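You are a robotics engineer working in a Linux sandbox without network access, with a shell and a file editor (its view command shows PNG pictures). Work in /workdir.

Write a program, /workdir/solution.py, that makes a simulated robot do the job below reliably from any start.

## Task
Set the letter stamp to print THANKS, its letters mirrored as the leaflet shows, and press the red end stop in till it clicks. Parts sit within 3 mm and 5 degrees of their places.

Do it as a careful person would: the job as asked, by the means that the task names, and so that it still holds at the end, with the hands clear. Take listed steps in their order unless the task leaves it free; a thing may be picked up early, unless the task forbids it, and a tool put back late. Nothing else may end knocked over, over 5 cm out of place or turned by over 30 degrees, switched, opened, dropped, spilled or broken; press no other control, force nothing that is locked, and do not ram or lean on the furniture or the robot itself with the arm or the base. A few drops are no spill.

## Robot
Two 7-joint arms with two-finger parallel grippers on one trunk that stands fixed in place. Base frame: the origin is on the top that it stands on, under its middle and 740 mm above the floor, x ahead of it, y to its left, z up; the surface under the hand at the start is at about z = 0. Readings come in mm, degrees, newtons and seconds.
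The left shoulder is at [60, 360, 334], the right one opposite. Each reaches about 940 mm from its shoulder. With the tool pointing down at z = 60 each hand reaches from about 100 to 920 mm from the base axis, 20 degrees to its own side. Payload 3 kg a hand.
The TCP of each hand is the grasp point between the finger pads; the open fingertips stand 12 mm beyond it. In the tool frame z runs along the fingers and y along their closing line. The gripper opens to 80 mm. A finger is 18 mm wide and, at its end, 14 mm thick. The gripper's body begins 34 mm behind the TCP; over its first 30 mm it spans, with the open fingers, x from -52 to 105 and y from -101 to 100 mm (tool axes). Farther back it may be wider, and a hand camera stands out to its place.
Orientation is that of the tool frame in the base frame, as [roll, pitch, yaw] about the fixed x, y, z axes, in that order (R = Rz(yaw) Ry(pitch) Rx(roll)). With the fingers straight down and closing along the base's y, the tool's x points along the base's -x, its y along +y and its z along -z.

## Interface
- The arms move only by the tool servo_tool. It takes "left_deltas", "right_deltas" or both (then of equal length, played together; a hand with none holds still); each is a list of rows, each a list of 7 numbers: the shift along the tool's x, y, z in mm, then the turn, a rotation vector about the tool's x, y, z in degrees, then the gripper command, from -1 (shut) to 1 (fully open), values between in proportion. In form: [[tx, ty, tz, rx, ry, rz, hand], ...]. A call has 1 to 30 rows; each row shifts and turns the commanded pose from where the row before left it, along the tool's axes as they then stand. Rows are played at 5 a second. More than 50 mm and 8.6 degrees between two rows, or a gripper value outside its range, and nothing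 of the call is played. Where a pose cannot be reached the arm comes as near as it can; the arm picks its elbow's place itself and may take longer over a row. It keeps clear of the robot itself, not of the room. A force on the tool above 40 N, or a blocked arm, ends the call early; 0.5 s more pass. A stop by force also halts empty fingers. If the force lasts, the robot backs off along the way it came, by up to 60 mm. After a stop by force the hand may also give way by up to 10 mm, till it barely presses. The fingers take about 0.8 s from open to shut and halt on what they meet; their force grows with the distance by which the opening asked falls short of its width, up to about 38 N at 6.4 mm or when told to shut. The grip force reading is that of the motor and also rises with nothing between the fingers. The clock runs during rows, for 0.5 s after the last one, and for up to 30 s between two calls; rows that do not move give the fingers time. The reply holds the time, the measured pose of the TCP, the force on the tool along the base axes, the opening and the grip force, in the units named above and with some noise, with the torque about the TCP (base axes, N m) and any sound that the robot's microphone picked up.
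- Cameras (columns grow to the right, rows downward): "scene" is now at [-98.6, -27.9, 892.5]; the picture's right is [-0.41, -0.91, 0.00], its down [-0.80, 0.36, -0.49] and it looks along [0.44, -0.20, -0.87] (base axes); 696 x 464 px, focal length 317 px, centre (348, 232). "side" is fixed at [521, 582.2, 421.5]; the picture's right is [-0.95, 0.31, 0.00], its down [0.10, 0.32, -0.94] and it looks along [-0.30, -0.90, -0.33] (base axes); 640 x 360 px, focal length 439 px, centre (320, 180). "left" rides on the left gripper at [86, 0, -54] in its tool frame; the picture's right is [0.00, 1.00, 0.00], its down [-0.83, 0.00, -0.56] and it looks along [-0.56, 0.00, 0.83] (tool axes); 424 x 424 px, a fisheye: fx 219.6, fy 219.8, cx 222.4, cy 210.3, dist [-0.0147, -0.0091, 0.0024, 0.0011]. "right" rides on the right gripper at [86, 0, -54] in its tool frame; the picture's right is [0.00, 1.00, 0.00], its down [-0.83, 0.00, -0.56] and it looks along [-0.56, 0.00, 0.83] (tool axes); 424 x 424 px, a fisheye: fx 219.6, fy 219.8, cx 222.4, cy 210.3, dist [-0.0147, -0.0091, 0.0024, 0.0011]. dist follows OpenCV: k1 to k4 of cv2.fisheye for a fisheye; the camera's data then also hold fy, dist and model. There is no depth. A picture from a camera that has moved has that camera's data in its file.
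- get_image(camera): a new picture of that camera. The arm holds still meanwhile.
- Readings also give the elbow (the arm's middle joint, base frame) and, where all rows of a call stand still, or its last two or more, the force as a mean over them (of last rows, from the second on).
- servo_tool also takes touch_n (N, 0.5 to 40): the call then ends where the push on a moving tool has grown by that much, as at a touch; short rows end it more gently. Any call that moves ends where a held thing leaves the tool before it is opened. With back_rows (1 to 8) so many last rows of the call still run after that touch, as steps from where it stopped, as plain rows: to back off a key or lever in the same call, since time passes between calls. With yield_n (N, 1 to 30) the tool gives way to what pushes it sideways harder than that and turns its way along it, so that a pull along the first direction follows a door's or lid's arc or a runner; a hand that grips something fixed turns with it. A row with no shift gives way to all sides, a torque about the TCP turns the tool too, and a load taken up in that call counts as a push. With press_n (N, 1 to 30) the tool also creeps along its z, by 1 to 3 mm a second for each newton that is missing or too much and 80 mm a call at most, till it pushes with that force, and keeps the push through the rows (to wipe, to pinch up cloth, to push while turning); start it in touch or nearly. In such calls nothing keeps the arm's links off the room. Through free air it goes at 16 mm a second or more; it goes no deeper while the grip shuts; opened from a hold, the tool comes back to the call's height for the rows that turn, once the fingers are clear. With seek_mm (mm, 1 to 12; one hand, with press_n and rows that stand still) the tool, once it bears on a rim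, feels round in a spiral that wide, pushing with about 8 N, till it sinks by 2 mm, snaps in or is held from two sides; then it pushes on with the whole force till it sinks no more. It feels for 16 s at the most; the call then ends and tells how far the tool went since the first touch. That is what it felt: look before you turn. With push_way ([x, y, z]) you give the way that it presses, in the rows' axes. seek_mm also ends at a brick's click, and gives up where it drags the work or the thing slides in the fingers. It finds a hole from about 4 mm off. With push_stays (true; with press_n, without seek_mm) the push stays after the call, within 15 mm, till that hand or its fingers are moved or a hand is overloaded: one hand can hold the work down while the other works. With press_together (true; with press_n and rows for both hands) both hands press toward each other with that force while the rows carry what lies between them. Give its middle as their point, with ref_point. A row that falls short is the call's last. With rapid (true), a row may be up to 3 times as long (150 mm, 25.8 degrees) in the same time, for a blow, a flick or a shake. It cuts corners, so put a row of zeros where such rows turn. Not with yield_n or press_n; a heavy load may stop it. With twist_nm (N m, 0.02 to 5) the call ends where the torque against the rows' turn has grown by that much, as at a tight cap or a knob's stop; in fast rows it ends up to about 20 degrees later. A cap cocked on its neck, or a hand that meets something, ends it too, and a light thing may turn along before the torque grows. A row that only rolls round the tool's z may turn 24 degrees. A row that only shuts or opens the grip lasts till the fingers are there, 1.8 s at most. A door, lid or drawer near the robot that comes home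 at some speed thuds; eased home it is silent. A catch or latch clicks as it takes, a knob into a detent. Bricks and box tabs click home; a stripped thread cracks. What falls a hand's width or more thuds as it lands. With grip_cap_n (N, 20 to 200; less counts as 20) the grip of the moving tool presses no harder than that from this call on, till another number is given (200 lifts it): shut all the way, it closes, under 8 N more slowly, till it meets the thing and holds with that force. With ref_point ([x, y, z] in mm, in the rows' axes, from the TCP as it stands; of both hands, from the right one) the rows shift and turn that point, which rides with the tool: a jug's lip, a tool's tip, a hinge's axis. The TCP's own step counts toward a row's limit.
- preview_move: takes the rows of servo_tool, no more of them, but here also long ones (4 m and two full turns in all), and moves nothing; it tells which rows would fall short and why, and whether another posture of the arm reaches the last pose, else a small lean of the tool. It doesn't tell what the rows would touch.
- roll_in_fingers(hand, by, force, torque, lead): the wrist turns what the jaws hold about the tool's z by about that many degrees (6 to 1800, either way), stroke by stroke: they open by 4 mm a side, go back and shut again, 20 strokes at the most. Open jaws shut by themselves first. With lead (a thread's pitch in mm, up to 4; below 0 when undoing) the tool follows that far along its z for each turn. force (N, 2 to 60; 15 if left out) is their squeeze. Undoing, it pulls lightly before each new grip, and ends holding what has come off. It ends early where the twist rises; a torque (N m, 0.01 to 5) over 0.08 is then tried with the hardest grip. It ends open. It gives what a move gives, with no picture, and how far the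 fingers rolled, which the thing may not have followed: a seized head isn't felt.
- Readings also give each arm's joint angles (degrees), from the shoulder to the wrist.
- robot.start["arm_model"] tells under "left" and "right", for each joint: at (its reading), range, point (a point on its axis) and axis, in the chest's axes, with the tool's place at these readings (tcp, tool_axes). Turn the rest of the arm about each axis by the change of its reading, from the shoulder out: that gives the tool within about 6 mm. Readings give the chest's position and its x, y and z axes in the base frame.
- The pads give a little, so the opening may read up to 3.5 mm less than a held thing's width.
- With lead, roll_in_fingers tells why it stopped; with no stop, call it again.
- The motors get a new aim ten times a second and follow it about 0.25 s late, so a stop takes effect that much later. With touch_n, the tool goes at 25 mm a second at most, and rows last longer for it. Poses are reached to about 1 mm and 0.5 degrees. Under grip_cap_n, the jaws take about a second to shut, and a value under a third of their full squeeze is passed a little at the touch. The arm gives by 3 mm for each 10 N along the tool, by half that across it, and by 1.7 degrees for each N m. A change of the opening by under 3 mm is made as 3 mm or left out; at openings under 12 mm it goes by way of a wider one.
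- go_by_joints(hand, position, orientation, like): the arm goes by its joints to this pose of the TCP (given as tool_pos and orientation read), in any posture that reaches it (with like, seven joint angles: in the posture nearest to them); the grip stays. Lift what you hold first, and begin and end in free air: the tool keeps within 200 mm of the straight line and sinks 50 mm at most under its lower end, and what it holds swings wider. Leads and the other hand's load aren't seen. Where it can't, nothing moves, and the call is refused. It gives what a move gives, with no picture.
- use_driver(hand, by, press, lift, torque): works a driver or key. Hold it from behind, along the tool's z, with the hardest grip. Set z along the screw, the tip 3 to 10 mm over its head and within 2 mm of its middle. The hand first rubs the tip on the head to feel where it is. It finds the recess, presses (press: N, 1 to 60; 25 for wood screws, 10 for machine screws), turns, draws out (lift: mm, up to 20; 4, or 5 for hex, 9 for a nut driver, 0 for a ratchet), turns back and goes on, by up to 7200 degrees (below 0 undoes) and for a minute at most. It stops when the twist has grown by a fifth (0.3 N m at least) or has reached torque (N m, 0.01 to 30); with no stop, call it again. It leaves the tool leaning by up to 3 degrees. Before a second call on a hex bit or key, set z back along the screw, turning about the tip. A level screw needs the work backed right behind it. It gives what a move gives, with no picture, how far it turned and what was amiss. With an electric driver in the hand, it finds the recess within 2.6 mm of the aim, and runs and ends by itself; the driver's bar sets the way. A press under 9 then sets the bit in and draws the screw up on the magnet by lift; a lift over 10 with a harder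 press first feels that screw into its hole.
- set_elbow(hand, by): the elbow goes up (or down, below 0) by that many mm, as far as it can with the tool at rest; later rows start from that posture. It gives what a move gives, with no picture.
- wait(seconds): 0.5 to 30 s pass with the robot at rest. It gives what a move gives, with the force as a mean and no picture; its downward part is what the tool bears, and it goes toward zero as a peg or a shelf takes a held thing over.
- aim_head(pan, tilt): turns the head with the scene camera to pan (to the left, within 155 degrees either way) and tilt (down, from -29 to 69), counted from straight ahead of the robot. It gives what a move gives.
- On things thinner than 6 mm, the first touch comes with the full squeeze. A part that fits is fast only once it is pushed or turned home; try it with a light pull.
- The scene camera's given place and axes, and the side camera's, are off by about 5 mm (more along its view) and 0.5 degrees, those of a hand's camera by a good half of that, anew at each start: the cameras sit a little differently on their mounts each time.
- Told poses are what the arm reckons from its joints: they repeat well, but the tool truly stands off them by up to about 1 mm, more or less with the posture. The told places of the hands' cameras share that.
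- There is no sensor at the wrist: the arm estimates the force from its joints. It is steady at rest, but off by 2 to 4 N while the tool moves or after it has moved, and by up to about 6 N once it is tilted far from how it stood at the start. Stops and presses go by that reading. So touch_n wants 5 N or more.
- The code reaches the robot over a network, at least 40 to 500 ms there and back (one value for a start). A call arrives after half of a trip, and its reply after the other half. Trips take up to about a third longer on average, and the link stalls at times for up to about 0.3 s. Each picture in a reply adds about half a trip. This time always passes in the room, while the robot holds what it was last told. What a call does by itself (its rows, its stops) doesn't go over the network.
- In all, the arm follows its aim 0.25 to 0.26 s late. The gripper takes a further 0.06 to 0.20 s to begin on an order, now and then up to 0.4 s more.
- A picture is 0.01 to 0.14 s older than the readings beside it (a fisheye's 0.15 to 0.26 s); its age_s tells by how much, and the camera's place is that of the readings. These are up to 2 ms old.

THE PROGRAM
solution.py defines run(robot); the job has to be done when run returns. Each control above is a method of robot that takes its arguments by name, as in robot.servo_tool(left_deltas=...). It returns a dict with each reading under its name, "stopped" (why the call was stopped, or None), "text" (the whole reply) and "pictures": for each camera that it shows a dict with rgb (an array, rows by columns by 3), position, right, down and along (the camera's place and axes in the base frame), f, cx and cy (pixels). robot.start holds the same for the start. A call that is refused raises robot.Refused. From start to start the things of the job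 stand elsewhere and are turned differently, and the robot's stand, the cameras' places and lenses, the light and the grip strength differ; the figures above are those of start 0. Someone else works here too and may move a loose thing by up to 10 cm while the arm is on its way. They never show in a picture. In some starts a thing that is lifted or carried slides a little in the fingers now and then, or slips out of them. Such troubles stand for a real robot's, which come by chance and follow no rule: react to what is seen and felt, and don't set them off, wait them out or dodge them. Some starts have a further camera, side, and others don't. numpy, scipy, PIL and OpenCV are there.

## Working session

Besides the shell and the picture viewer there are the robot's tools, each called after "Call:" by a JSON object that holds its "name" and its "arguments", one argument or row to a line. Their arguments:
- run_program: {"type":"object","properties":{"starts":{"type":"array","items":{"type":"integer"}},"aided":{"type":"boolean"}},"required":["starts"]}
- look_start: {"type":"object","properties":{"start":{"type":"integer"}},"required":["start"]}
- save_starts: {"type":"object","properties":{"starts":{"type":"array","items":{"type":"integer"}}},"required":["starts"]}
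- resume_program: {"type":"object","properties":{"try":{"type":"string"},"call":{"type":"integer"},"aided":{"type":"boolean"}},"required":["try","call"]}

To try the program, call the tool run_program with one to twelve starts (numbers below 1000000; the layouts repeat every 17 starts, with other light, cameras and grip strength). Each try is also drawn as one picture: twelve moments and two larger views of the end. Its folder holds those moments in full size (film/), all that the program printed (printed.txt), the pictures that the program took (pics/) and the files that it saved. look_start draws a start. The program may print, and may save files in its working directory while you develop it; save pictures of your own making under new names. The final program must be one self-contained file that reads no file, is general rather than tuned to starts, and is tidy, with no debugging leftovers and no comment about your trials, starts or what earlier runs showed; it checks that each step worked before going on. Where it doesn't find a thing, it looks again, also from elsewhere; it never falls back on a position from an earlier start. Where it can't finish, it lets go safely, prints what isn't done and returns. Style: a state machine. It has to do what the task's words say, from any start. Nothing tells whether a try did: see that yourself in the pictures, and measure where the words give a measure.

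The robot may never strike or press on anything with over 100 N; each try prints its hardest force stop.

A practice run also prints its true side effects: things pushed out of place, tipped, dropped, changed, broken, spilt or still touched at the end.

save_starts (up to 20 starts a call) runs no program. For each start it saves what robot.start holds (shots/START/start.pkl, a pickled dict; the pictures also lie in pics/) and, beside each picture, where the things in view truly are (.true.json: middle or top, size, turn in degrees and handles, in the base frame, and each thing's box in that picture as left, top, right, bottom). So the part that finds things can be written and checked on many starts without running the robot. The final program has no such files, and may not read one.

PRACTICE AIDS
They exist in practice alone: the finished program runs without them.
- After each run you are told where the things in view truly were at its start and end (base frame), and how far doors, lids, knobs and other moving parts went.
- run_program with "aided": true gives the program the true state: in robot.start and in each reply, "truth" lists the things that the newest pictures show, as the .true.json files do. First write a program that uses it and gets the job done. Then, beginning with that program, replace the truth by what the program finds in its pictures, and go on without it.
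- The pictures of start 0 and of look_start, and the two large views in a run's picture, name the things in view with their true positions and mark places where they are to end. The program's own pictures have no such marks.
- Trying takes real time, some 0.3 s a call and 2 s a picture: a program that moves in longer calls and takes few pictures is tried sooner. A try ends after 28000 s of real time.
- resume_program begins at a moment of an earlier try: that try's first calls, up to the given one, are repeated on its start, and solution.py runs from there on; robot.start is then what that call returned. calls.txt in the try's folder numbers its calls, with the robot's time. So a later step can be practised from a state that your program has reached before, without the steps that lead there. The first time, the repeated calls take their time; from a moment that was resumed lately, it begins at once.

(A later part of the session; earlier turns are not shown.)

```bash
cd /workdir && cat src/50_arm.py src/60_scene.py
```

```text
# ---------------------------------------------------------------- moving

class Arm:
    """One arm with its gripper and camera."""

    def __init__(self, robot, readings, side):
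        self.robot, self.readings, self.side = robot, readings, side
        self.aim = self.tool
        self.grip = 1.0
        self.mount = CAMERA_MOUNT
        self.heard = ""

    def _read(self, name):
        return np.array(self.readings[f"{self.side}_{name}"], float)

    @property
    def tool(self):
        pose = shift(*self._read("tool_pos"))
        pose[:3, :3] = Rotation.from_euler("xyz", self._read("orientation"), True).as_matrix()
        return pose

    @property
    def joints(self):
        return self._read("joint angles")

    @property
    def gap(self):
        return float(self._read("finger_gap"))

    @property
    def force(self):
        return self._read("ft_force")

    @property
    def holding(self):
        return self.grip == -1 and self.gap > 8

    def _note(self, reply):
        self.readings.update(reply)
        self.heard += " ".join(line for line in reply["text"].splitlines() if "heard" in line)
        return reply["stopped"]

    def _play(self, poses, rest=0, touch=None):
        """Lead the tool through poses, one to a row."""
        steps = [inverse(a) @ b for a, b in zip([self.aim, *poses], poses)] + [np.eye(4)] * rest
        rows = [[*map(float, [*step[:3, 3], *rotation_vector(step)]), self.grip] for step in steps]
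        options = {f"{self.side}_deltas": rows, **({"touch_n": touch} if touch else {})}
        try:
            stopped = self._note(self.robot.servo_tool(**options))
        except self.robot.Refused as refusal:
            raise Setback(f"the {self.side} arm was refused a move: {refusal}")
        start, self.aim = self.aim, self.tool if stopped else poses[-1]
        if stopped and "on the row's line" in stopped:
            way = poses[-1][:3, 3] - start[:3, 3]
            share = (self.tool[:3, 3] - start[:3, 3]) @ way / max(way @ way, 1e-6)
            self.aim = between(start, poses[-1], share)
        return stopped

    def move(self, target, speed=100.0, touch=None, rest=0):
        """Go straight to a pose. Returns None, or why the arm stopped on the way."""
        length, angle = apart(self.aim, target)
        count = int(np.clip(np.ceil(max(5 * length / speed, angle / 6)), 1, 30 - rest))
        return self._play([between(self.aim, target, (k + 1) / count) for k in range(count)],
                          rest, touch)

    def go(self, target, **options):
        """A move that is to meet nothing."""
        stopped = self.move(target, **options)
        if stopped:
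            raise Setback(f"the {self.side} arm was stopped: {stopped}")

    def open_to(self, gap):
        self.grip = float(np.clip(gap / 40 - 1, -1, 1))
        self._play([self.aim])

    def swing(self, joints):
        """Go to a posture by the joints, in pieces short enough to keep to the straight way."""
        start = self.joints
        count = int(np.ceil((np.abs(joints - start) / [45, 35, 60, 45, 90, 60, 150]).max()))
        postures = np.linspace(start, joints, count + 1)
        for before, after in zip(postures, postures[1:]):
            tool = link_frames(self.side, after)[6]
            angles = Rotation.from_matrix(tool[:3, :3]).as_euler("xyz", True)
            try:
                stopped = self._note(self.robot.go_by_joints(
                    hand=self.side, position=tool[:3, 3].tolist(), orientation=angles.tolist(),
                    like=after.tolist()))
                self.aim = self.tool if stopped else tool
            except self.robot.Refused:
                stopped = self._play(link_frames(self.side, np.linspace(before, after, 30))[:, 6])
            if stopped:
                raise Setback(f"the {self.side} arm was stopped: {stopped}")
            if apart(self.tool, tool)[0] > 6:
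                raise Setback(f"the {self.side} arm fell short of its aim")

    def picture(self):
        return self.robot.get_image(camera=self.side)["pictures"][self.side]

    def look(self):
        self.move(self.aim)
        screens = [box.moved(self.tool, 0.7) for box in HAND_BODY[:2] + fingers(self.gap + 2)]
        return View(self.picture(), self.tool @ self.mount, screens)


# ---------------------------------------------------------------- what is where

ON_LEVEL = (2, 2, 0, 0, 0, 6)  # slack of a part that rests on something level
SURE = 0.85  # correlation from which a match is believed


def level_shifts(reach, step):
    return lattice(span(-reach, reach, step), span(-reach, reach, step), [0])


class Scene:
    """What is known of the table and of the things on it."""

    def __init__(self):
        self.bench = None  # the stamp's frame, turned so that y leads away from the robot
        self.stamp = None
        self.leaflet = None
        self.parts = {name: Part(name) for name in WIDTHS}
        self.row = []  # the parts that are set, in their order
        self.strays = []  # points at which something lies that has not been made out

    def fixtures(self, pad=2.0):
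        return ([box.moved(self.bench, pad) for box in (HOLDER, *CRADLE, PEG_PLATE)]
                + [box.moved(self.leaflet, 4 * pad) for box in LEAFLET])

    def obstacles(self, without=()):
        boxes = [] if self.bench is None else [box.moved(self.bench) for box in ROOM]
        if self.leaflet is None:
            return boxes + [Box((400, 1500), (-1500, 1500), (0, 275)),
                            Box((150, 1500), (-1500, 1500), (0, 140))]
        boxes += [part.bounds.moved(part.pose, 2.0) for part in self.parts.values()
                  if part.pose is not None and part not in without]
        boxes += [Box((-16, 16), (-16, 16), (0, 26), shift(x, y), 6) for x, y, _ in self.strays]
        return boxes + self.fixtures()

    def blockers(self, without=None):
        """What may stand between a camera and a part that is off the table."""
        return [part.bounds.moved(part.pose) for part in self.row if part is not without]

    def in_slot(self, pose):
        x, y, z = carry(inverse(self.stamp), pose[:3, 3])
        return abs(x) < ROW_END and abs(y) < 4 and RIM - 4 < z < RIM + 12

    def on_table(self):
        return [part for part in self.parts.values()
                if part.pose is not None and part.pose[2, 3] < 25]

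    def notice(self, view):
        """Take in what a picture shows on the table."""
        fixtures = self.fixtures()
        spots = find_spots(view, self.bench, fixtures)

        def in_plain_view(point):
            around = point + lattice((-14, 14), (-14, 14), [0])
            return (np.linalg.norm(point[:2] - view.eye[:2]) < view.eye[2]
                    and view.shows(farther(view.eye, around), fixtures).all())

        def near(point, points):
            return any(np.linalg.norm(point[:2] - other[:2]) < 24 for other in points)

        for part in self.on_table():
            if in_plain_view(part.pose[:3, 3]) and not near(part.pose[:3, 3], spots):
                part.pose = None
        for spot in spots:
            match = self.identify(view, spot)
            if match.score > SURE:
                self.adopt(match, view)
        self.strays = [stray for stray in self.strays
                       if not in_plain_view(stray) and not near(stray, spots)] + list(spots)
        known = [part.pose[:3, 3] for part in self.on_table()]
        self.strays = [stray for stray in self.strays if not near(stray, known)]

    def identify(self, view, spot):
        """The best match at a spot among the upright blocks, or of the stop in any rest."""
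        if view.sample(view.pixels(spot + level_shifts(4, 4)), view.crimson).mean() > 0.5:
            stop = self.parts[STOP]
            guesses = [(stop, stop.resting(level(*spot[:2], yaw) @ rest))
                       for rest in stop.rests for yaw in range(0, 360, 10)]
        else:
            guesses = [(part, level(*spot[:2], yaw, HALF_HEIGHT))
                       for part in self.parts.values() if part.name != STOP
                       for yaw in range(0, 360 // len(part.twins), 10)]
        fixtures = self.fixtures()
        matches = recognise(view, guesses, level_shifts(9, 1.5), fixtures)
        return max((refine(view, match, np.eye(4), ON_LEVEL, fixtures) for match in matches[:4]
                    if match.score >= matches[0].score - 0.1), key=lambda match: match.score)

    def adopt(self, match, view):
        """Believe a match, unless a much nearer look has told of that spot already."""
        point = match.pose[:3, 3]
        distance = np.linalg.norm(point - view.eye)
        there = [part for part in self.on_table() if np.linalg.norm(part.pose[:3, 3] - point) < 14]
        if match.part in self.row or any(
                part.seen_from * 1.3 < distance and apart(part.pose, match.pose)[0] < 5
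                for part in there):
            return
        for part in there:
            part.pose = None
        match.part.pose, match.part.seen_from = match.pose, distance

    def find_again(self, view, part, reach=6.0):
        """Look for a part about where and how it is thought to rest; tells if it is there."""
        blockers = self.blockers(part) + (self.fixtures() if part.pose[2, 3] < 25 else [])
        by_face = unit(carry(inverse(part.pose), view.eye))[2] > 0.45
        here = shift(*part.pose[:3, 3])
        guesses = [(part, here @ turn("z", yaw) @ inverse(here) @ part.pose)
                   for yaw in range(-15, 16, 5)]
        match = recognise(view, guesses, level_shifts(reach, 1.0), blockers, by_face)[0]
        match = refine(view, match, np.eye(4), ON_LEVEL, blockers, by_face)
        if match.score > SURE - 0.05:
            part.pose, part.seen_from = match.pose, np.linalg.norm(match.pose[:3, 3] - view.eye)
        return match.score > SURE - 0.05


def find_hold(view, part, tool, hold):
    """The tool's pose in the frame of the part that it holds, allowing for a slide; or None."""
    pose = tool @ inverse(hold)
    here = shift(*pose[:3, 3])
    guesses = [(part, here @ spin(tool[:3, 1] * angle) @ inverse(here) @ pose)
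               for angle in range(-30, 31, 5)]
    shifts = lattice(span(-10, 10, 1), [0], span(-10, 10, 1)) @ tool[:3, :3].T
    matches = [recognise(view, [(part, pose)], shifts[np.linalg.norm(shifts, axis=1) < 2.5])[0],
               *recognise(view, guesses, shifts)[:2]]
    matches = [refine(view, match, tool, (2, 0.3, 2, 0.5, 4, 0.5)) for match in matches]
    best = max(matches, key=lambda match: match.score + 0.015 * (match is matches[0]))
    return inverse(best.pose) @ tool if best.score > 0.7 else None
```

```bash
cd /workdir && cat src/70_plan.py src/80_job.py; cat dev/hooks.py
```

```text
# ---------------------------------------------------------------- planning

# hold: the tool's pose in the part's frame. width: of the part between the fingers.
Grip = namedtuple("Grip", "hold width cost")
# A tool pose at a part, the fingers' opening, a clear pose above it and the arm's posture there.
Station = namedtuple("Station", "tool opening hover posture cost")
# rest: how the part is to lie on the table afterwards, or None if it goes into the slot.
Plan = namedtuple("Plan", "part side grip pick put rest")

PAD_CLEARANCE = 2.0
TURN_OVER_TILTS = ((48, -32), (-32, 48))


def padded_at(point, heading, tilt):
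    """The tool pose that has the middle of the pads at a point."""
    return shift(*point) @ downward(heading, tilt) @ shift(*-PAD_MIDDLE)


def pad_reach(tilt):
    """How far a pad stands out from its middle, sideways and downward."""
    return carry(turn("y", tilt), PAD_CORNERS - PAD_MIDDLE).max(0)[[0, 2]]


def setting_grips(part):
    """Grips that leave the pads above the rim and clear of the neighbour as a part is set."""
    if part.name == STOP:
        options = [(0, tilt, abs(tilt - 72)) for tilt in (62, 72, 80, 90)]
    else:
        options = [(heading, tilt, 5 * abs(tilt) - 3 * min(tilt, 0))
                   for heading in (0, 180) for tilt in (0, 12, 24, 36, -12, -24)]
    for heading, tilt, cost in options:
        sideways, down = pad_reach(tilt)
        x = min(0, part.width / 2 - PAD_CLEARANCE - sideways)
        z = 7 if part.name == STOP else RIM - SLOT_FLOOR - HALF_HEIGHT + PAD_CLEARANCE + down
        yield Grip(padded_at((x, 0, z), heading, tilt), 2 * HALF_DEPTH, cost)


def shifting_grips(part, pose):
    """Grips to move a part on the table, or to turn it over toward a better rest.

    Each comes with the hand's tilt at letting go and with the tilt at which the part would rest.
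    """
    centre = pose[:3, 3]
    flat = pose[:3, np.abs(pose[2, :3]).argmin()]
    yaw = np.degrees(np.arctan2(flat[1], flat[0]))
    floor = carry(pose, part.corners)[:, 2].min()
    floor = RIM if SLOT_FLOOR - 3 < floor < RIM else floor
    top = carry(pose, part.body.corners())[:, 2].max()
    needed = part.turns_needed(pose)
    for step in range(0, 360, 15):
        heading, skew = yaw + step, abs((step + 45) % 90 - 45)
        across = carry(turn("z", -heading), carry(pose, part.corners) - centre)[:, 1]
        width = 2 * np.abs(across).max()
        for tilt in (0, 20, 40, 53, -18, -32):
            height = max(top - 3, floor + PAD_CLEARANCE + pad_reach(tilt)[1])
            tool = padded_at((*centre[:2], height), heading, tilt)
            cost = 300 * (needed > 0) + abs(tilt) + (40 + skew) * (skew > 0 or width > 30)
            yield Grip(inverse(pose) @ tool, width, cost), tilt, tilt
        for tilt, last in TURN_OVER_TILTS if skew == 0 and width < 31 else ():
            way = np.sign(last - tilt)
            turned = part.resting(downward(0, tilt + 90 * way) @ inverse(downward(heading, tilt))
                                  @ pose)
            if part.turns_needed(turned) < needed:
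                aside = way * max(0, PAD_CLEARANCE + 1 + pad_reach(last)[1] - turned[2, 3])
                height = max(centre[2], floor + PAD_CLEARANCE + pad_reach(tilt)[1])
                point = carry(level(*centre[:2], heading), (aside, 0, height))
                yield (Grip(inverse(pose) @ padded_at(point, heading, tilt), width, 0),
                       last, tilt + 90 * way)


class Planner:
    """Chooses the arm, the grip and the poses that take one part nearer to its place."""

    CHANGE_OF_ARM = 80
    # Ways up from a part, as (toward the camera's side, up), in the order of preference.
    WAYS_UP = ((0, 100), (0, 65), (-50, 75), (50, 75), (0, 40), (-60, 45), (60, 45))
    SLOT_LIFT = 45

    def __init__(self, scene, arms, active, part, absent=None):
        self.scene, self.part = scene, part
        self.sides = sorted(SIDES, key=lambda side: side != active)
        self.near = {side: arms[side].joints for side in SIDES}
        obstacles = scene.obstacles(without=(part, absent))
        self.spaces = {side: Space(side, obstacles, PARKED) for side in SIDES}

    def station(self, side, pose, grip, near):
        """How an arm comes to a grip on the part in a pose, or None if it cannot."""
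        space, tool = self.spaces[side], pose @ grip.hold
        in_slot = self.scene.in_slot(pose)
        for play in (11, 6):
            points = HAND_SKIN if in_slot else hand_points(grip.width + play)
            room = space.hand_room(tool, points)[0]
            if room > 0:
                break
        if room <= 0 or carry(tool, points)[:, 2].min() < 1 or not space.posture([tool], near):
            return None
        load = carry(inverse(grip.hold), self.part.bounds.skin(8))
        forward = np.cross((0, 0, 1), tool[:3, 1])
        for rank, (out, up) in enumerate([(0, self.SLOT_LIFT)] if in_slot else self.WAYS_UP):
            tools = [shift(*share * (out * forward + (0, 0, up))) @ tool
                     for share in (1, 0.75, 0.5, 0.25)]
            rooms = space.hand_room(tools, np.concatenate([points, load]) if out else points)
            found = rooms.min() > 0 and rooms[0] > 5 and space.posture([*tools[::2], tool], near)
            if found:
                cost = found[1] + 25 * rank + 12 * max(0, 4 - room) + 15 * (11 - play)
                return Station(tool, grip.width + play, tools[0], found[0], cost)
        return None

    def direct(self, pose, any_will_do=False):
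        """The cheapest plan that sets the part with one grip, from a pose."""
        if self.part.turns_needed(pose):
            return None
        goal = self.scene.stamp @ self.part.place()
        options = [(grip.cost + self.CHANGE_OF_ARM * self.sides.index(side), side, grip, twin)
                   for side in self.sides for grip in setting_grips(self.part)
                   for twin in self.part.twins]
        best, least = None, np.inf
        for cost, side, grip, twin in sorted(options, key=lambda option: option[0]):
            if best and (any_will_do or cost + 100 > least):
                break
            pick = self.station(side, pose @ twin, grip, self.near[side])
            put = pick and self.station(side, goal, grip, pick.posture)
            if put and cost + pick.cost + put.cost < least:
                grip = grip._replace(hold=twin @ grip.hold)
                best, least = Plan(self.part, side, grip, pick, put, None), cost + pick.cost + put.cost
        return best

    def free_spots(self, start, count=10):
        """Roomy spots on the table, near a point and near the stamp, best first."""
        points = carry(self.scene.bench, lattice(span(-280, 280, 20), span(-220, 200, 20), [12]))
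        room = np.min([box.distance(points) for box in self.spaces[self.sides[0]].all_boxes], 0)
        cost = (0.4 * np.linalg.norm(points - start, axis=1) - 3 * np.minimum(room, 90)
                + 0.6 * np.linalg.norm(points - self.scene.bench[:3, 3], axis=1))
        spots = []
        for k in np.argsort(cost):
            if room[k] > 35 and all(np.linalg.norm(points[k] - spot) > 55 for spot in spots):
                spots.append(points[k])
        return spots[:count]

    def places(self, side, grip, tilt, resting_tilt, start, near):
        """Stations at which a held part can be set down, each with how it will then rest."""
        back = inverse(grip.hold)
        for x, y, _ in self.free_spots(start):
            found = []
            for heading in range(0, 360, 30):
                leaning, rest = (downward(heading, angle) @ back for angle in (tilt, resting_tilt))
                leaning[:2, 3] = rest[:2, 3] = x, y
                put = self.station(side, self.part.resting(leaning), grip, near)
                found += [(put, self.part.resting(rest))] if put else []
            yield from sorted(found, key=lambda option: option[0].cost)

    def leads_on(self, rest):
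        """Whether the part could be set, or turned over further, from a pose."""
        if not self.part.turns_needed(rest):
            return self.direct(rest, any_will_do=True) is not None
        return any(self.station(side, rest, grip, PARKED) for side in self.sides
                   for grip, tilt, resting_tilt in shifting_grips(self.part, rest)
                   if tilt != resting_tilt)

    def by_way_of_table(self, away_from=None):
        """A plan that sets the part down where, or how, it can be gripped better."""
        pose, options = self.part.pose, []
        for grip, *tilts in sorted(shifting_grips(self.part, pose), key=lambda o: o[0].cost):
            if len(options) >= 6:
                break
            for side in self.sides:
                pick = self.station(side, pose, grip, self.near[side])
                cost = grip.cost + self.CHANGE_OF_ARM * self.sides.index(side)
                options += [(cost + pick.cost, side, grip, tilts, pick)] if pick else []
        for _, side, grip, tilts, pick in sorted(options, key=lambda option: option[0]):
            places = self.places(side, grip, *tilts, pose[:3, 3], pick.posture)
            places = (place for place in places if away_from is None
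                      or np.linalg.norm(place[1][:3, 3] - away_from) > 130)
            for put, rest in itertools.islice(places, 30):
                if self.leads_on(rest):
                    return Plan(self.part, side, grip, pick, put, rest)
        return None

    def plan(self):
        return self.direct(self.part.pose) or self.by_way_of_table()


def plan_for(scene, arms, active, part):
    """A plan for a part, or else one that clears away another part of the word that hems it in."""
    plan = Planner(scene, arms, active, part).plan()
    others = [other for other in scene.on_table()
              if other is not part and other.name in (*WORD, STOP)]
    for other in sorted(others, key=lambda other: apart(other.pose, part.pose)[0])[:3]:
        if plan is None and Planner(scene, arms, active, part, absent=other).plan():
            plan = Planner(scene, arms, active, other).by_way_of_table(away_from=part.pose[:3, 3])
    return plan


# ---------------------------------------------------------------- the job

class State(Enum):
    FIND_STAMP = auto()
    SURVEY = auto()
    CHOOSE = auto()
    SEARCH = auto()
    APPROACH = auto()
    GRIP = auto()
    CARRY = auto()
    SET_DOWN = auto()
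    SEAT = auto()
    CHECK_ROW = auto()
    PRESS = auto()
    INSPECT = auto()
    RECOVER = auto()
    WITHDRAW = auto()
    DONE = auto()


class Job:
    """The state machine: each state is a method that returns the next state."""

    MOST_SETBACKS = 14
    MOST_STEPS = 260
    TOUCH = 10.0
    # Places for the camera: in the base frame to find the stamp, then in the bench's frame.
    FIRST_LOOKOUTS = ((290, -100), (290, -30), (330, 120), (200, -150), (300, 300))
    SURVEY_LOOKOUTS = ((-200, -30), (0, -30), (200, -30))
    MORE_LOOKOUTS = ((0, -200), (200, -170), (-200, -190), (-200, 130), (0, 90), (200, 90),
                     (280, 0), (-320, 0), (-300, 280), (280, 260))

    def __init__(self, robot):
        readings = dict(robot.start)
        self.arms = {side: Arm(robot, readings, side) for side in SIDES}
        self.arm = self.arms["left"]
        self.scene = Scene()
        self.plan = None
        self.hold = None  # the tool's pose in the frame of the part that it holds
        self.last_seen = None  # where a part that has gone missing was last
        self.clicked = False
        self.finished = False
        self.setbacks = 0

    def run(self):
        state = State.FIND_STAMP
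        for step in itertools.count():
            if state is State.DONE:
                break
            if step > self.MOST_STEPS or self.setbacks > self.MOST_SETBACKS:
                state = State.WITHDRAW
            try:
                state = getattr(self, state.name.lower())()
            except Setback as setback:
                print(f"{state.name}: {setback}")
                self.setbacks += 1
                state = State.DONE if state is State.WITHDRAW else State.RECOVER
        missing = [part.title for part in self.wanted() if part not in self.scene.row]
        if self.finished:
            print(f"Done: the stamp is set to {WORD} and its end stop is pressed in.")
        elif missing:
            print(f"Not done: not set are {', '.join(missing)}.")
        else:
            print("Not done: the end stop is not known to be pressed home.")

    def wanted(self):
        return [self.scene.parts[name] for name in (*WORD, STOP)]

    @property
    def next_part(self):
        return self.wanted()[len(self.scene.row)]

    # -- getting about

    def other(self, arm):
        return self.arms[SIDES[arm.side == "left"]]

    def held(self, arm):
        """The boxes of what an arm holds, in its tool's frame."""
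        if arm is self.arm and self.hold is not None:
            return [self.plan.part.bounds.moved(inverse(self.hold))]
        return []

    def travel(self, arm, posture):
        space = Space(arm.side, self.scene.obstacles(), self.other(arm).joints)
        route = space.route(arm.joints, posture, hand_points(arm.gap, self.held(arm)))
        if route is None:
            raise Setback(f"the {arm.side} arm has no free way")
        for waypoint in route:
            arm.swing(waypoint)

    def work_with(self, side):
        """Make one arm the working one, and have the other wait out of its way."""
        idle = self.other(self.arms[side])
        if apart(idle.tool, link_frames(idle.side, PARKED)[6])[0] > 20:
            self.travel(idle, PARKED)
        self.arm = self.arms[side]

    def go_to_any(self, tools, below=0.0):
        """Bring a hand to the easiest of some poses; `below` it the way has to be free too."""
        arms = [self.arm] if self.scene.bench is None else [self.arm, self.other(self.arm)]
        for arm in arms:
            idle = self.other(arm).joints if self.scene.bench is None else PARKED
            space, options = Space(arm.side, self.scene.obstacles(), idle), []
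            points = hand_points(arm.gap)
            for rank, tool in enumerate(tools):
                if space.hand_room(tool, points)[0] > 12 and carry(tool, points)[:, 2].min() > 12:
                    found = space.posture([tool, shift(z=-below) @ tool], arm.joints)
                    options += [(found[1] + 12 * rank, found[0], tool)] if found else []
            if options:
                _, posture, tool = min(options, key=lambda option: option[0])
                if self.scene.bench is not None:
                    self.work_with(arm.side)
                self.travel(arm, posture)
                return tool
        return None

    def look_from(self, eye, headings=(180, 150, 210, 120, 240, 90, 270, 0), tilts=(15, 30)):
        """A view from a point, or None if no camera gets there."""
        tools = [shift(*eye) @ downward(heading, tilt) @ shift(*-CAMERA_MOUNT[:3, 3])
< truncated lines 314-359 >
...e
        raise Setback("the holder and the leaflet were not found")

    def survey(self):
        for x, y in self.SURVEY_LOOKOUTS:
            self.look_at_table(*carry(self.scene.bench, (x, y, 0))[:2])
        return State.CHOOSE

    def choose(self):
        if len(self.scene.row) == len(self.wanted()):
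            return State.PRESS
        if self.next_part.pose is None:
            return State.SEARCH
        self.plan = plan_for(self.scene, self.arms, self.arm.side, self.next_part)
        if self.plan is None:
            self.last_seen, self.next_part.pose = self.next_part.pose[:3, 3], None
            raise Setback(f"no grip reaches the {self.next_part.title}")
        return State.APPROACH

    def search(self):
        part = self.next_part
        points = [carry(self.scene.bench, (x, y, 0))
                  for x, y in self.SURVEY_LOOKOUTS + self.MORE_LOOKOUTS]
        if self.last_seen is not None:
            points = sorted([self.last_seen, *points],
                            key=lambda point: np.linalg.norm(point - self.last_seen))
        for x, y, _ in points:
            self.look_at_table(x, y, 250)
            if part.pose is not None:
                return State.CHOOSE
        raise Setback(f"the {part.title} was not found")

    def approach(self):
        """Hover over the part, and see that it still lies there and the way down is free."""
        part, pick = self.plan.part, self.plan.pick
        self.work_with(self.plan.side)
        self.arm.open_to(pick.opening)
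        self.travel(self.arm, pick.posture)
        expected, view = part.pose, self.arm.look()
        self.last_seen = expected[:3, 3]
        self.scene.notice(view)
        if part.pose is None or not self.scene.find_again(view, part):
            part.pose = None
            return State.CHOOSE
        part.pose = min((part.pose @ twin for twin in part.twins),
                        key=lambda pose: apart(pose, expected)[1])
        distance, angle = apart(part.pose, expected)
        if distance > 10 or angle > 15:
            return State.CHOOSE
        planner = Planner(self.scene, self.arms, self.arm.side, part)
        pick = planner.station(self.arm.side, part.pose, self.plan.grip, self.arm.joints)
        if pick is None:
            return State.CHOOSE
        self.plan = self.plan._replace(pick=pick)
        return State.GRIP

    def grip(self):
        arm, (part, _, grip, pick, _, _) = self.arm, self.plan
        if abs(arm.gap - pick.opening) > 2:
            arm.open_to(pick.opening)
        near = between(pick.tool, pick.hover, min(1, 45 / apart(pick.tool, pick.hover)[0]))
        arm.go(near, speed=70)
        arm.go(pick.tool, speed=25, touch=self.TOUCH)
        arm.open_to(0)
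        if not 2 * part.body.half.min() - 4 < arm.gap < grip.width + 3:
            raise Setback(f"the fingers missed the {part.title}")
        self.hold, part.pose = inverse(part.pose) @ arm.tool, None
        self.hold = self.hold @ shift(y=carry(inverse(self.hold), (0, 0, 0))[1])
        arm.go(pick.hover, speed=70)
        return State.CARRY

    def carry(self):
        self.travel(self.arm, self.plan.put.posture)
        if not self.arm.holding:
            raise Setback(f"the {self.plan.part.title} has slipped out")
        return State.SEAT if self.plan.rest is None else State.SET_DOWN

    def set_down(self):
        arm, (part, _, _, _, put, rest) = self.arm, self.plan
        arm.go(between(put.tool, put.hover, min(1, 30 / apart(put.tool, put.hover)[0])), speed=70)
        arm.move(put.tool, speed=20, touch=7)
        if not arm.holding:
            raise Setback(f"the {part.title} has slipped out")
        self.let_go(put)
        part.pose, part.seen_from = rest, np.inf
        return State.CHOOSE

    def let_go(self, station):
        self.arm.open_to(station.opening)
        self.hold = None
        self.arm.go(shift(*station.hover[:3, 3] - station.tool[:3, 3]) @ self.arm.aim, speed=60)

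    def seat(self):
        """Lower the part into the slot a little short of its place, then slide it up to there."""
        arm, scene, part = self.arm, self.scene, self.plan.part
        depth = RIM - SLOT_FLOOR
        for _ in range(3):
            view = arm.look()
            hold = find_hold(view, part, arm.tool, self.hold)
            if hold is None:
                raise Setback(f"the {part.title} is not seen between the fingers")
            self.hold = hold
            self.fit_stamp(view)
            pads = carry(hold, PAD_CORNERS)
            lowest = max(0.5, depth - HALF_HEIGHT + 1 - pads[:, 2].min())
            farthest = min(0.5, part.width / 2 - 0.5 - pads[:, 0].max()) if scene.row else 0.8
            bias = np.zeros(3)

            def tool_at(x, z):
                return shift(*bias) @ scene.stamp @ shift(x, 0, z) @ part.place() @ hold

            aside = -2.5 if part.name == STOP else min(farthest, 0) - 3 - self.slack()
            arm.go(tool_at(aside, 36), speed=40)
            if not arm.move(tool_at(aside, depth + 2.5), speed=20, touch=self.TOUCH):
                bias = tool_at(aside, depth + 2.5)[:3, 3] - arm.tool[:3, 3]
                if part.name == STOP:
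                    aside, lowest = 0.0, max(lowest, 5)
                    arm.move(tool_at(0.2, depth + 2.5), speed=5, touch=self.TOUCH)
                arm.move(tool_at(aside, lowest), speed=8, touch=15)
                if carry(arm.tool @ inverse(hold), (0, 0, 0))[2] < RIM + HALF_HEIGHT - 3:
                    break
            if not arm.holding:
                raise Setback(f"the {part.title} has slipped out")
            arm.go(tool_at(aside, Planner.SLOT_LIFT), speed=50, rest=1)
        else:
            raise Setback(f"the {part.title} does not go into the slot")
        if part.name != STOP:
            arm.move(tool_at(farthest, lowest), speed=5, touch=self.TOUCH)
        part.pose = arm.tool @ inverse(hold)
        self.let_go(self.plan.put)
        return State.CHECK_ROW

    def slack(self):
        """How far the last part of the row stands short of its place."""
        if not self.scene.row:
            return 0.0
        last = self.scene.row[-1]
        return max(0.0, -(inverse(self.scene.stamp @ last.place()) @ last.pose)[0, 3])

    def check_row(self):
        scene, part = self.scene, self.plan.part
        view = self.arm.look()
        self.fit_stamp(view)
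        goal = scene.stamp @ part.place()
        shifts = lattice(span(-8, 3, 1), [0], span(0, 12, 1) if part.name == STOP else [0])
        match = recognise(view, [(part, goal)], shifts @ goal[:3, :3].T, scene.blockers())[0]
        match = refine(view, match, goal, (2, 0.5, 2, 1, 2, 1), scene.blockers())
        if match.score < 0.7:
            self.last_seen, part.pose = goal[:3, 3], None
            raise Setback(f"the {part.title} is not seen in the slot")
        part.pose = match.pose
        scene.row.append(part)
        print(f"The {part.title} is in the slot.")
        return State.CHOOSE

    def press(self):
        scene = self.scene
        self.arm.open_to(0)
        top = scene.stamp @ scene.parts[STOP].place() @ shift(-4, 0, HALF_HEIGHT + 12)
        hover = self.go_to_any([top @ shift(z=40) @ downward(heading, 0) for heading in (0, 180)], 45)
        if hover is None:
            raise Setback("no hand reaches the end stop")
        arm = self.arm
        arm.open_to(0)
        self.fit_stamp(arm.look())
        arm.heard = ""
        arm.move(shift(z=-25) @ hover, speed=30, touch=self.TOUCH)
        for z in range(12, -12, -2):
            arm.move(shift(z=z - 40) @ hover, speed=5, rest=2)
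            if "click" in arm.heard and z < -2:
                break
        self.clicked = "click" in arm.heard
        arm.go(hover, speed=40)
        return State.INSPECT

    def inspect(self):
        self.arm.look()
        self.look_from(carry(self.scene.stamp, (0, 0, 230)))
        self.finished = self.clicked
        return State.WITHDRAW

    def recover(self):
        arm = self.arm
        if self.hold is not None:
            self.last_seen = arm.tool[:3, 3]
            if arm.holding:
                self.travel(arm, self.plan.pick.posture)
                arm.move(self.plan.pick.tool, speed=25, touch=7)
            self.hold = None
        arm.open_to(45)
        arm.move(shift(z=max(0, 130 - arm.tool[2, 3])) @ arm.aim, speed=50, touch=15)
        return State.FIND_STAMP if self.scene.leaflet is None else State.CHOOSE

    def withdraw(self):
        return State.DONE


def run(robot):
    Job(robot).run()


# ---- development only
import pickle, time, traceback
np.set_printoptions(suppress=True, precision=1, linewidth=200)
_LOG = open('trace.txt', 'w'); _VIEWS = []; _JOB = []
def _say(*a): print(*a, file=_LOG, flush=True)
def _fmt(T): return f'{T[:3,3]}{rotation_vector(T)}'
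_n0 = Arm._note
def _note(self, reply):
    r = _n0(self, reply); J = _JOB[0]
    h = ' '.join(l for l in reply['text'].splitlines() if 'heard' in l)
    t = self.tool; rel = carry(inverse(J.scene.stamp), t[:3,3]) if J.scene.stamp is not None else t[:3,3]
    _say(f"   #{_CALLS[0]} t{reply['time']:.0f} {self.side[0]} {t[:3,3]} rel{rel} h{heading_of(t):.0f} gap{self.gap:.1f} F{self.force}", h, ('STOP ' + r[:150]) if r else '')
    return r
Arm._note = _note
_l0 = Arm.look
def _look(self):
    pics = []; p0 = self.picture
    def grab():
        pics.append(p0()); return pics[-1]
    self.picture = grab
    v = _l0(self); del self.picture; J = _JOB[0]
    _VIEWS.append(dict(call=_CALLS[0], picture=pics[0], tool=self.tool, mount=self.mount, gap=self.gap, side=self.side, hold=J.hold, part=J.plan and J.plan.part.name,
        bench=J.scene.bench, stamp=J.scene.stamp, leaflet=J.scene.leaflet, poses={n: p.pose for n, p in J.scene.parts.items()}, row=[p.name for p in J.scene.row], state=_STATE[0]))
    _say(f'   look {len(_VIEWS)-1} (call {_CALLS[0]})'); return v
Arm.look = _look
_STATE = ['']; _CALLS = [0]
def _wrap(name):
    f = getattr(Job, name)
    def g(self):
        _STATE[0] = name; _say(name.upper(), f'cpu{time.process_time():.0f}')
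        try: r = f(self)
        except Setback as e: _say('  SETBACK', e); raise
        if name == 'choose' and r is State.APPROACH:
            p = self.plan; _say('  plan', p.part.name, p.side, 'stage' if p.rest is not None else 'slot', 'tilt', round(np.degrees(np.arctan2(p.pick.tool[2,0], -p.pick.tool[2,2]))), p.part.pose[:3,3], round(heading_of(p.part.pose)), '->', p.put.tool[:3,3])
        if name in ('survey', 'search'): _say('  known', {n: (*p.pose[:3,3].round().tolist(), round(heading_of(p.pose))) for n, p in self.scene.parts.items() if p.pose is not None}, 'strays', self.scene.strays)
        if name in ('check_row', 'inspect'): _say('  row', [(p.name, _fmt(inverse(self.scene.stamp @ p.place()) @ p.pose)) for p in self.scene.row[-1 if name == 'check_row' else 0:]])
        return r
    setattr(Job, name, g)
for _s in State:
    if _s is not State.DONE: _wrap(_s.name.lower())
_h0 = find_hold
def find_hold(view, part, tool, hold):
    h = _h0(view, part, tool, hold)
    _say('  hold change', None if h is None else _fmt(hold @ inverse(h))); return h
_f0 = fit_holder
def fit_holder(view, stamp, *a):
    r = _f0(view, stamp, *a); _say('  holder', r[0][:3,3], f'{heading_of(r[0]):.2f} share {r[1]:.2f}'); return r
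_r0 = refine
def refine(*a, **k):
    m = _r0(*a, **k)
    if _STATE[0] not in ('survey', 'search', 'approach'): _say(f'    refine {m.part.name} {a[1].score:.2f}->{m.score:.2f}')
    return m
class _Counting:
    def __init__(self, robot): self._r = robot
    def __getattr__(self, k):
        v = getattr(self._r, k)
        if not callable(v) or k == 'Refused': return v
        def g(*a, **kw):
            _CALLS[0] += 1
            try: return v(*a, **kw)
            except self._r.Refused as e: _say('   REFUSED', k, str(e)[:120]); raise
        return g
def run(robot):
    job = Job(_Counting(robot)); _JOB.append(job)
    try: job.run()
    finally: pickle.dump(_VIEWS, open('views.pkl', 'wb'))
```

```bash
cd /workdir && sed -n 95,175p src/80_job.py; ls runs runs/006_start9 | head -50; cat dev/data.py
```

```text
        if apart(idle.tool, link_frames(idle.side, PARKED)[6])[0] > 20:
            self.travel(idle, PARKED)
        self.arm = self.arms[side]

    def go_to_any(self, tools, below=0.0):
        """Bring a hand to the easiest of some poses; `below` it the way has to be free too."""
        arms = [self.arm] if self.scene.bench is None else [self.arm, self.other(self.arm)]
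        for arm in arms:
            idle = self.other(arm).joints if self.scene.bench is None else PARKED
            space, options = Space(arm.side, self.scene.obstacles(), idle), []
            points = hand_points(arm.gap)
            for rank, tool in enumerate(tools):
                if space.hand_room(tool, points)[0] > 12 and carry(tool, points)[:, 2].min() > 12:
                    found = space.posture([tool, shift(z=-below) @ tool], arm.joints)
                    options += [(found[1] + 12 * rank, found[0], tool)] if found else []
            if options:
                _, posture, tool = min(options, key=lambda option: option[0])
                if self.scene.bench is not None:
                    self.work_with(arm.side)
                self.travel(arm, posture)
                return tool
        return None

    def look_from(self, eye, headings=(180, 150, 210, 120, 240, 90, 270, 0), tilts=(15, 30)):
        """A view from a point, or None if no camera gets there."""
        tools = [shift(*eye) @ downward(heading, tilt) @ shift(*-CAMERA_MOUNT[:3, 3])
                 for tilt in tilts for heading in headings]
        return None if self.go_to_any(tools) is None else self.arm.look()

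    def look_at_table(self, x, y, height=290):
        view = self.look_from((x, y, height))
        if view:
            self.scene.notice(view)
        return view

    def fit_stamp(self, view):
        blockers = self.scene.blockers() + [box.moved(self.arm.tool, 1.0)
                                            for box in self.held(self.arm)]
        stamp, share = fit_holder(view, self.scene.stamp, (1, 1, 0.4, 0, 0, 0.3), (4, 2.5, 1.5),
                                  blockers)
        if share > 0.6:
            self.scene.stamp = level(*stamp[:2, 3], heading_of(stamp))

    # -- the states

    def find_stamp(self):
        scene = self.scene
        scene.bench = scene.leaflet = None
        for arm in self.arms.values():
            arm.mount, share = find_mount(arm.picture(), arm.gap)
            if share < 0.6:
                raise Setback(f"the {arm.side} camera does not see its fingers")
        self.arm.go(shift(z=max(0, 360 - self.arm.tool[2, 3])) @ self.arm.aim)
        views = []
        for x, y in self.FIRST_LOOKOUTS:
            view = self.look_from((x, y, 430), headings=(180, 210, 150))
            if not view:
                continue
            views.append(view)
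            bench, score = find_holder(views, ((120, 620), (-700, 600)))
            if score < 0.6:
                continue
            scene.bench = bench if bench[0, 1] > 0 else bench @ turn("z", 180)
            view = self.look_from((*bench[:2, 3], 400))
            if view:
                views.append(view)
                bench, share = fit_holder(view, scene.bench, (5, 5, 0, 0, 0, 3), (5, 3, 2, 1.5))
                leaflet, score = find_leaflet(views, bench)
                if share > 0.7 and score > 0.5:
                    scene.bench, scene.stamp, scene.leaflet = bench, orient_holder(view, bench), leaflet
                    return State.SURVEY
            scene.bench = None
        raise Setback("the holder and the leaflet were not found")

    def survey(self):
        for x, y in self.SURVEY_LOOKOUTS:
            self.look_at_table(*carry(self.scene.bench, (x, y, 0))[:2])
        return State.CHOOSE

    def choose(self):
        if len(self.scene.row) == len(self.wanted()):
runs:
002_start10
003_start0
004_start0
005_start14
005_start3
005_start7
006_start9

runs/006_start9:
calls.txt
film
film.png
pics
printed.txt
solution.py
trace.txt
views.pkl
import sys,pickle,glob; sys.path.insert(0,'dev')
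from cam import tile,save,grid
for f in sorted(glob.glob('src/*.py')): exec(compile(open(f).read(),f,"exec"))
np.set_printoptions(suppress=True,precision=2,linewidth=200)
def toolpose(st,s):
    T=shift(*st[s+'_tool_pos']); T[:3,:3]=Rotation.from_euler('xyz',st[s+'_orientation'],True).as_matrix(); return T
def screens_(tool,gap): return [b.moved(tool,1.5) for b in HAND_BODY[:2]+fingers(gap)]
MOUNTS=pickle.load(open('dev/mounts.pkl','rb'))
RUNS=['005_start14','005_start3','005_start7']
def views():
    for run in RUNS:
        T,log=pickle.load(open(f'runs/{run}/log.pkl','rb'))
        for tag,s,p,st in log:
            tool=toolpose(st,s); yield run,T,tag,s,View(p,tool@MOUNTS[run,s],screens_(tool,80)),tool
def rect(v,pose,w,h,res):
    u,vv=np.meshgrid((np.arange(int(w/res))+.5)*res-w/2,(np.arange(int(h/res))+.5)*res-h/2)
    return v.sample(v.pixels(carry(pose,np.stack([u,-vv,0*u],-1))))
def u8(im): return np.clip(im,0,255).astype(np.uint8)
```

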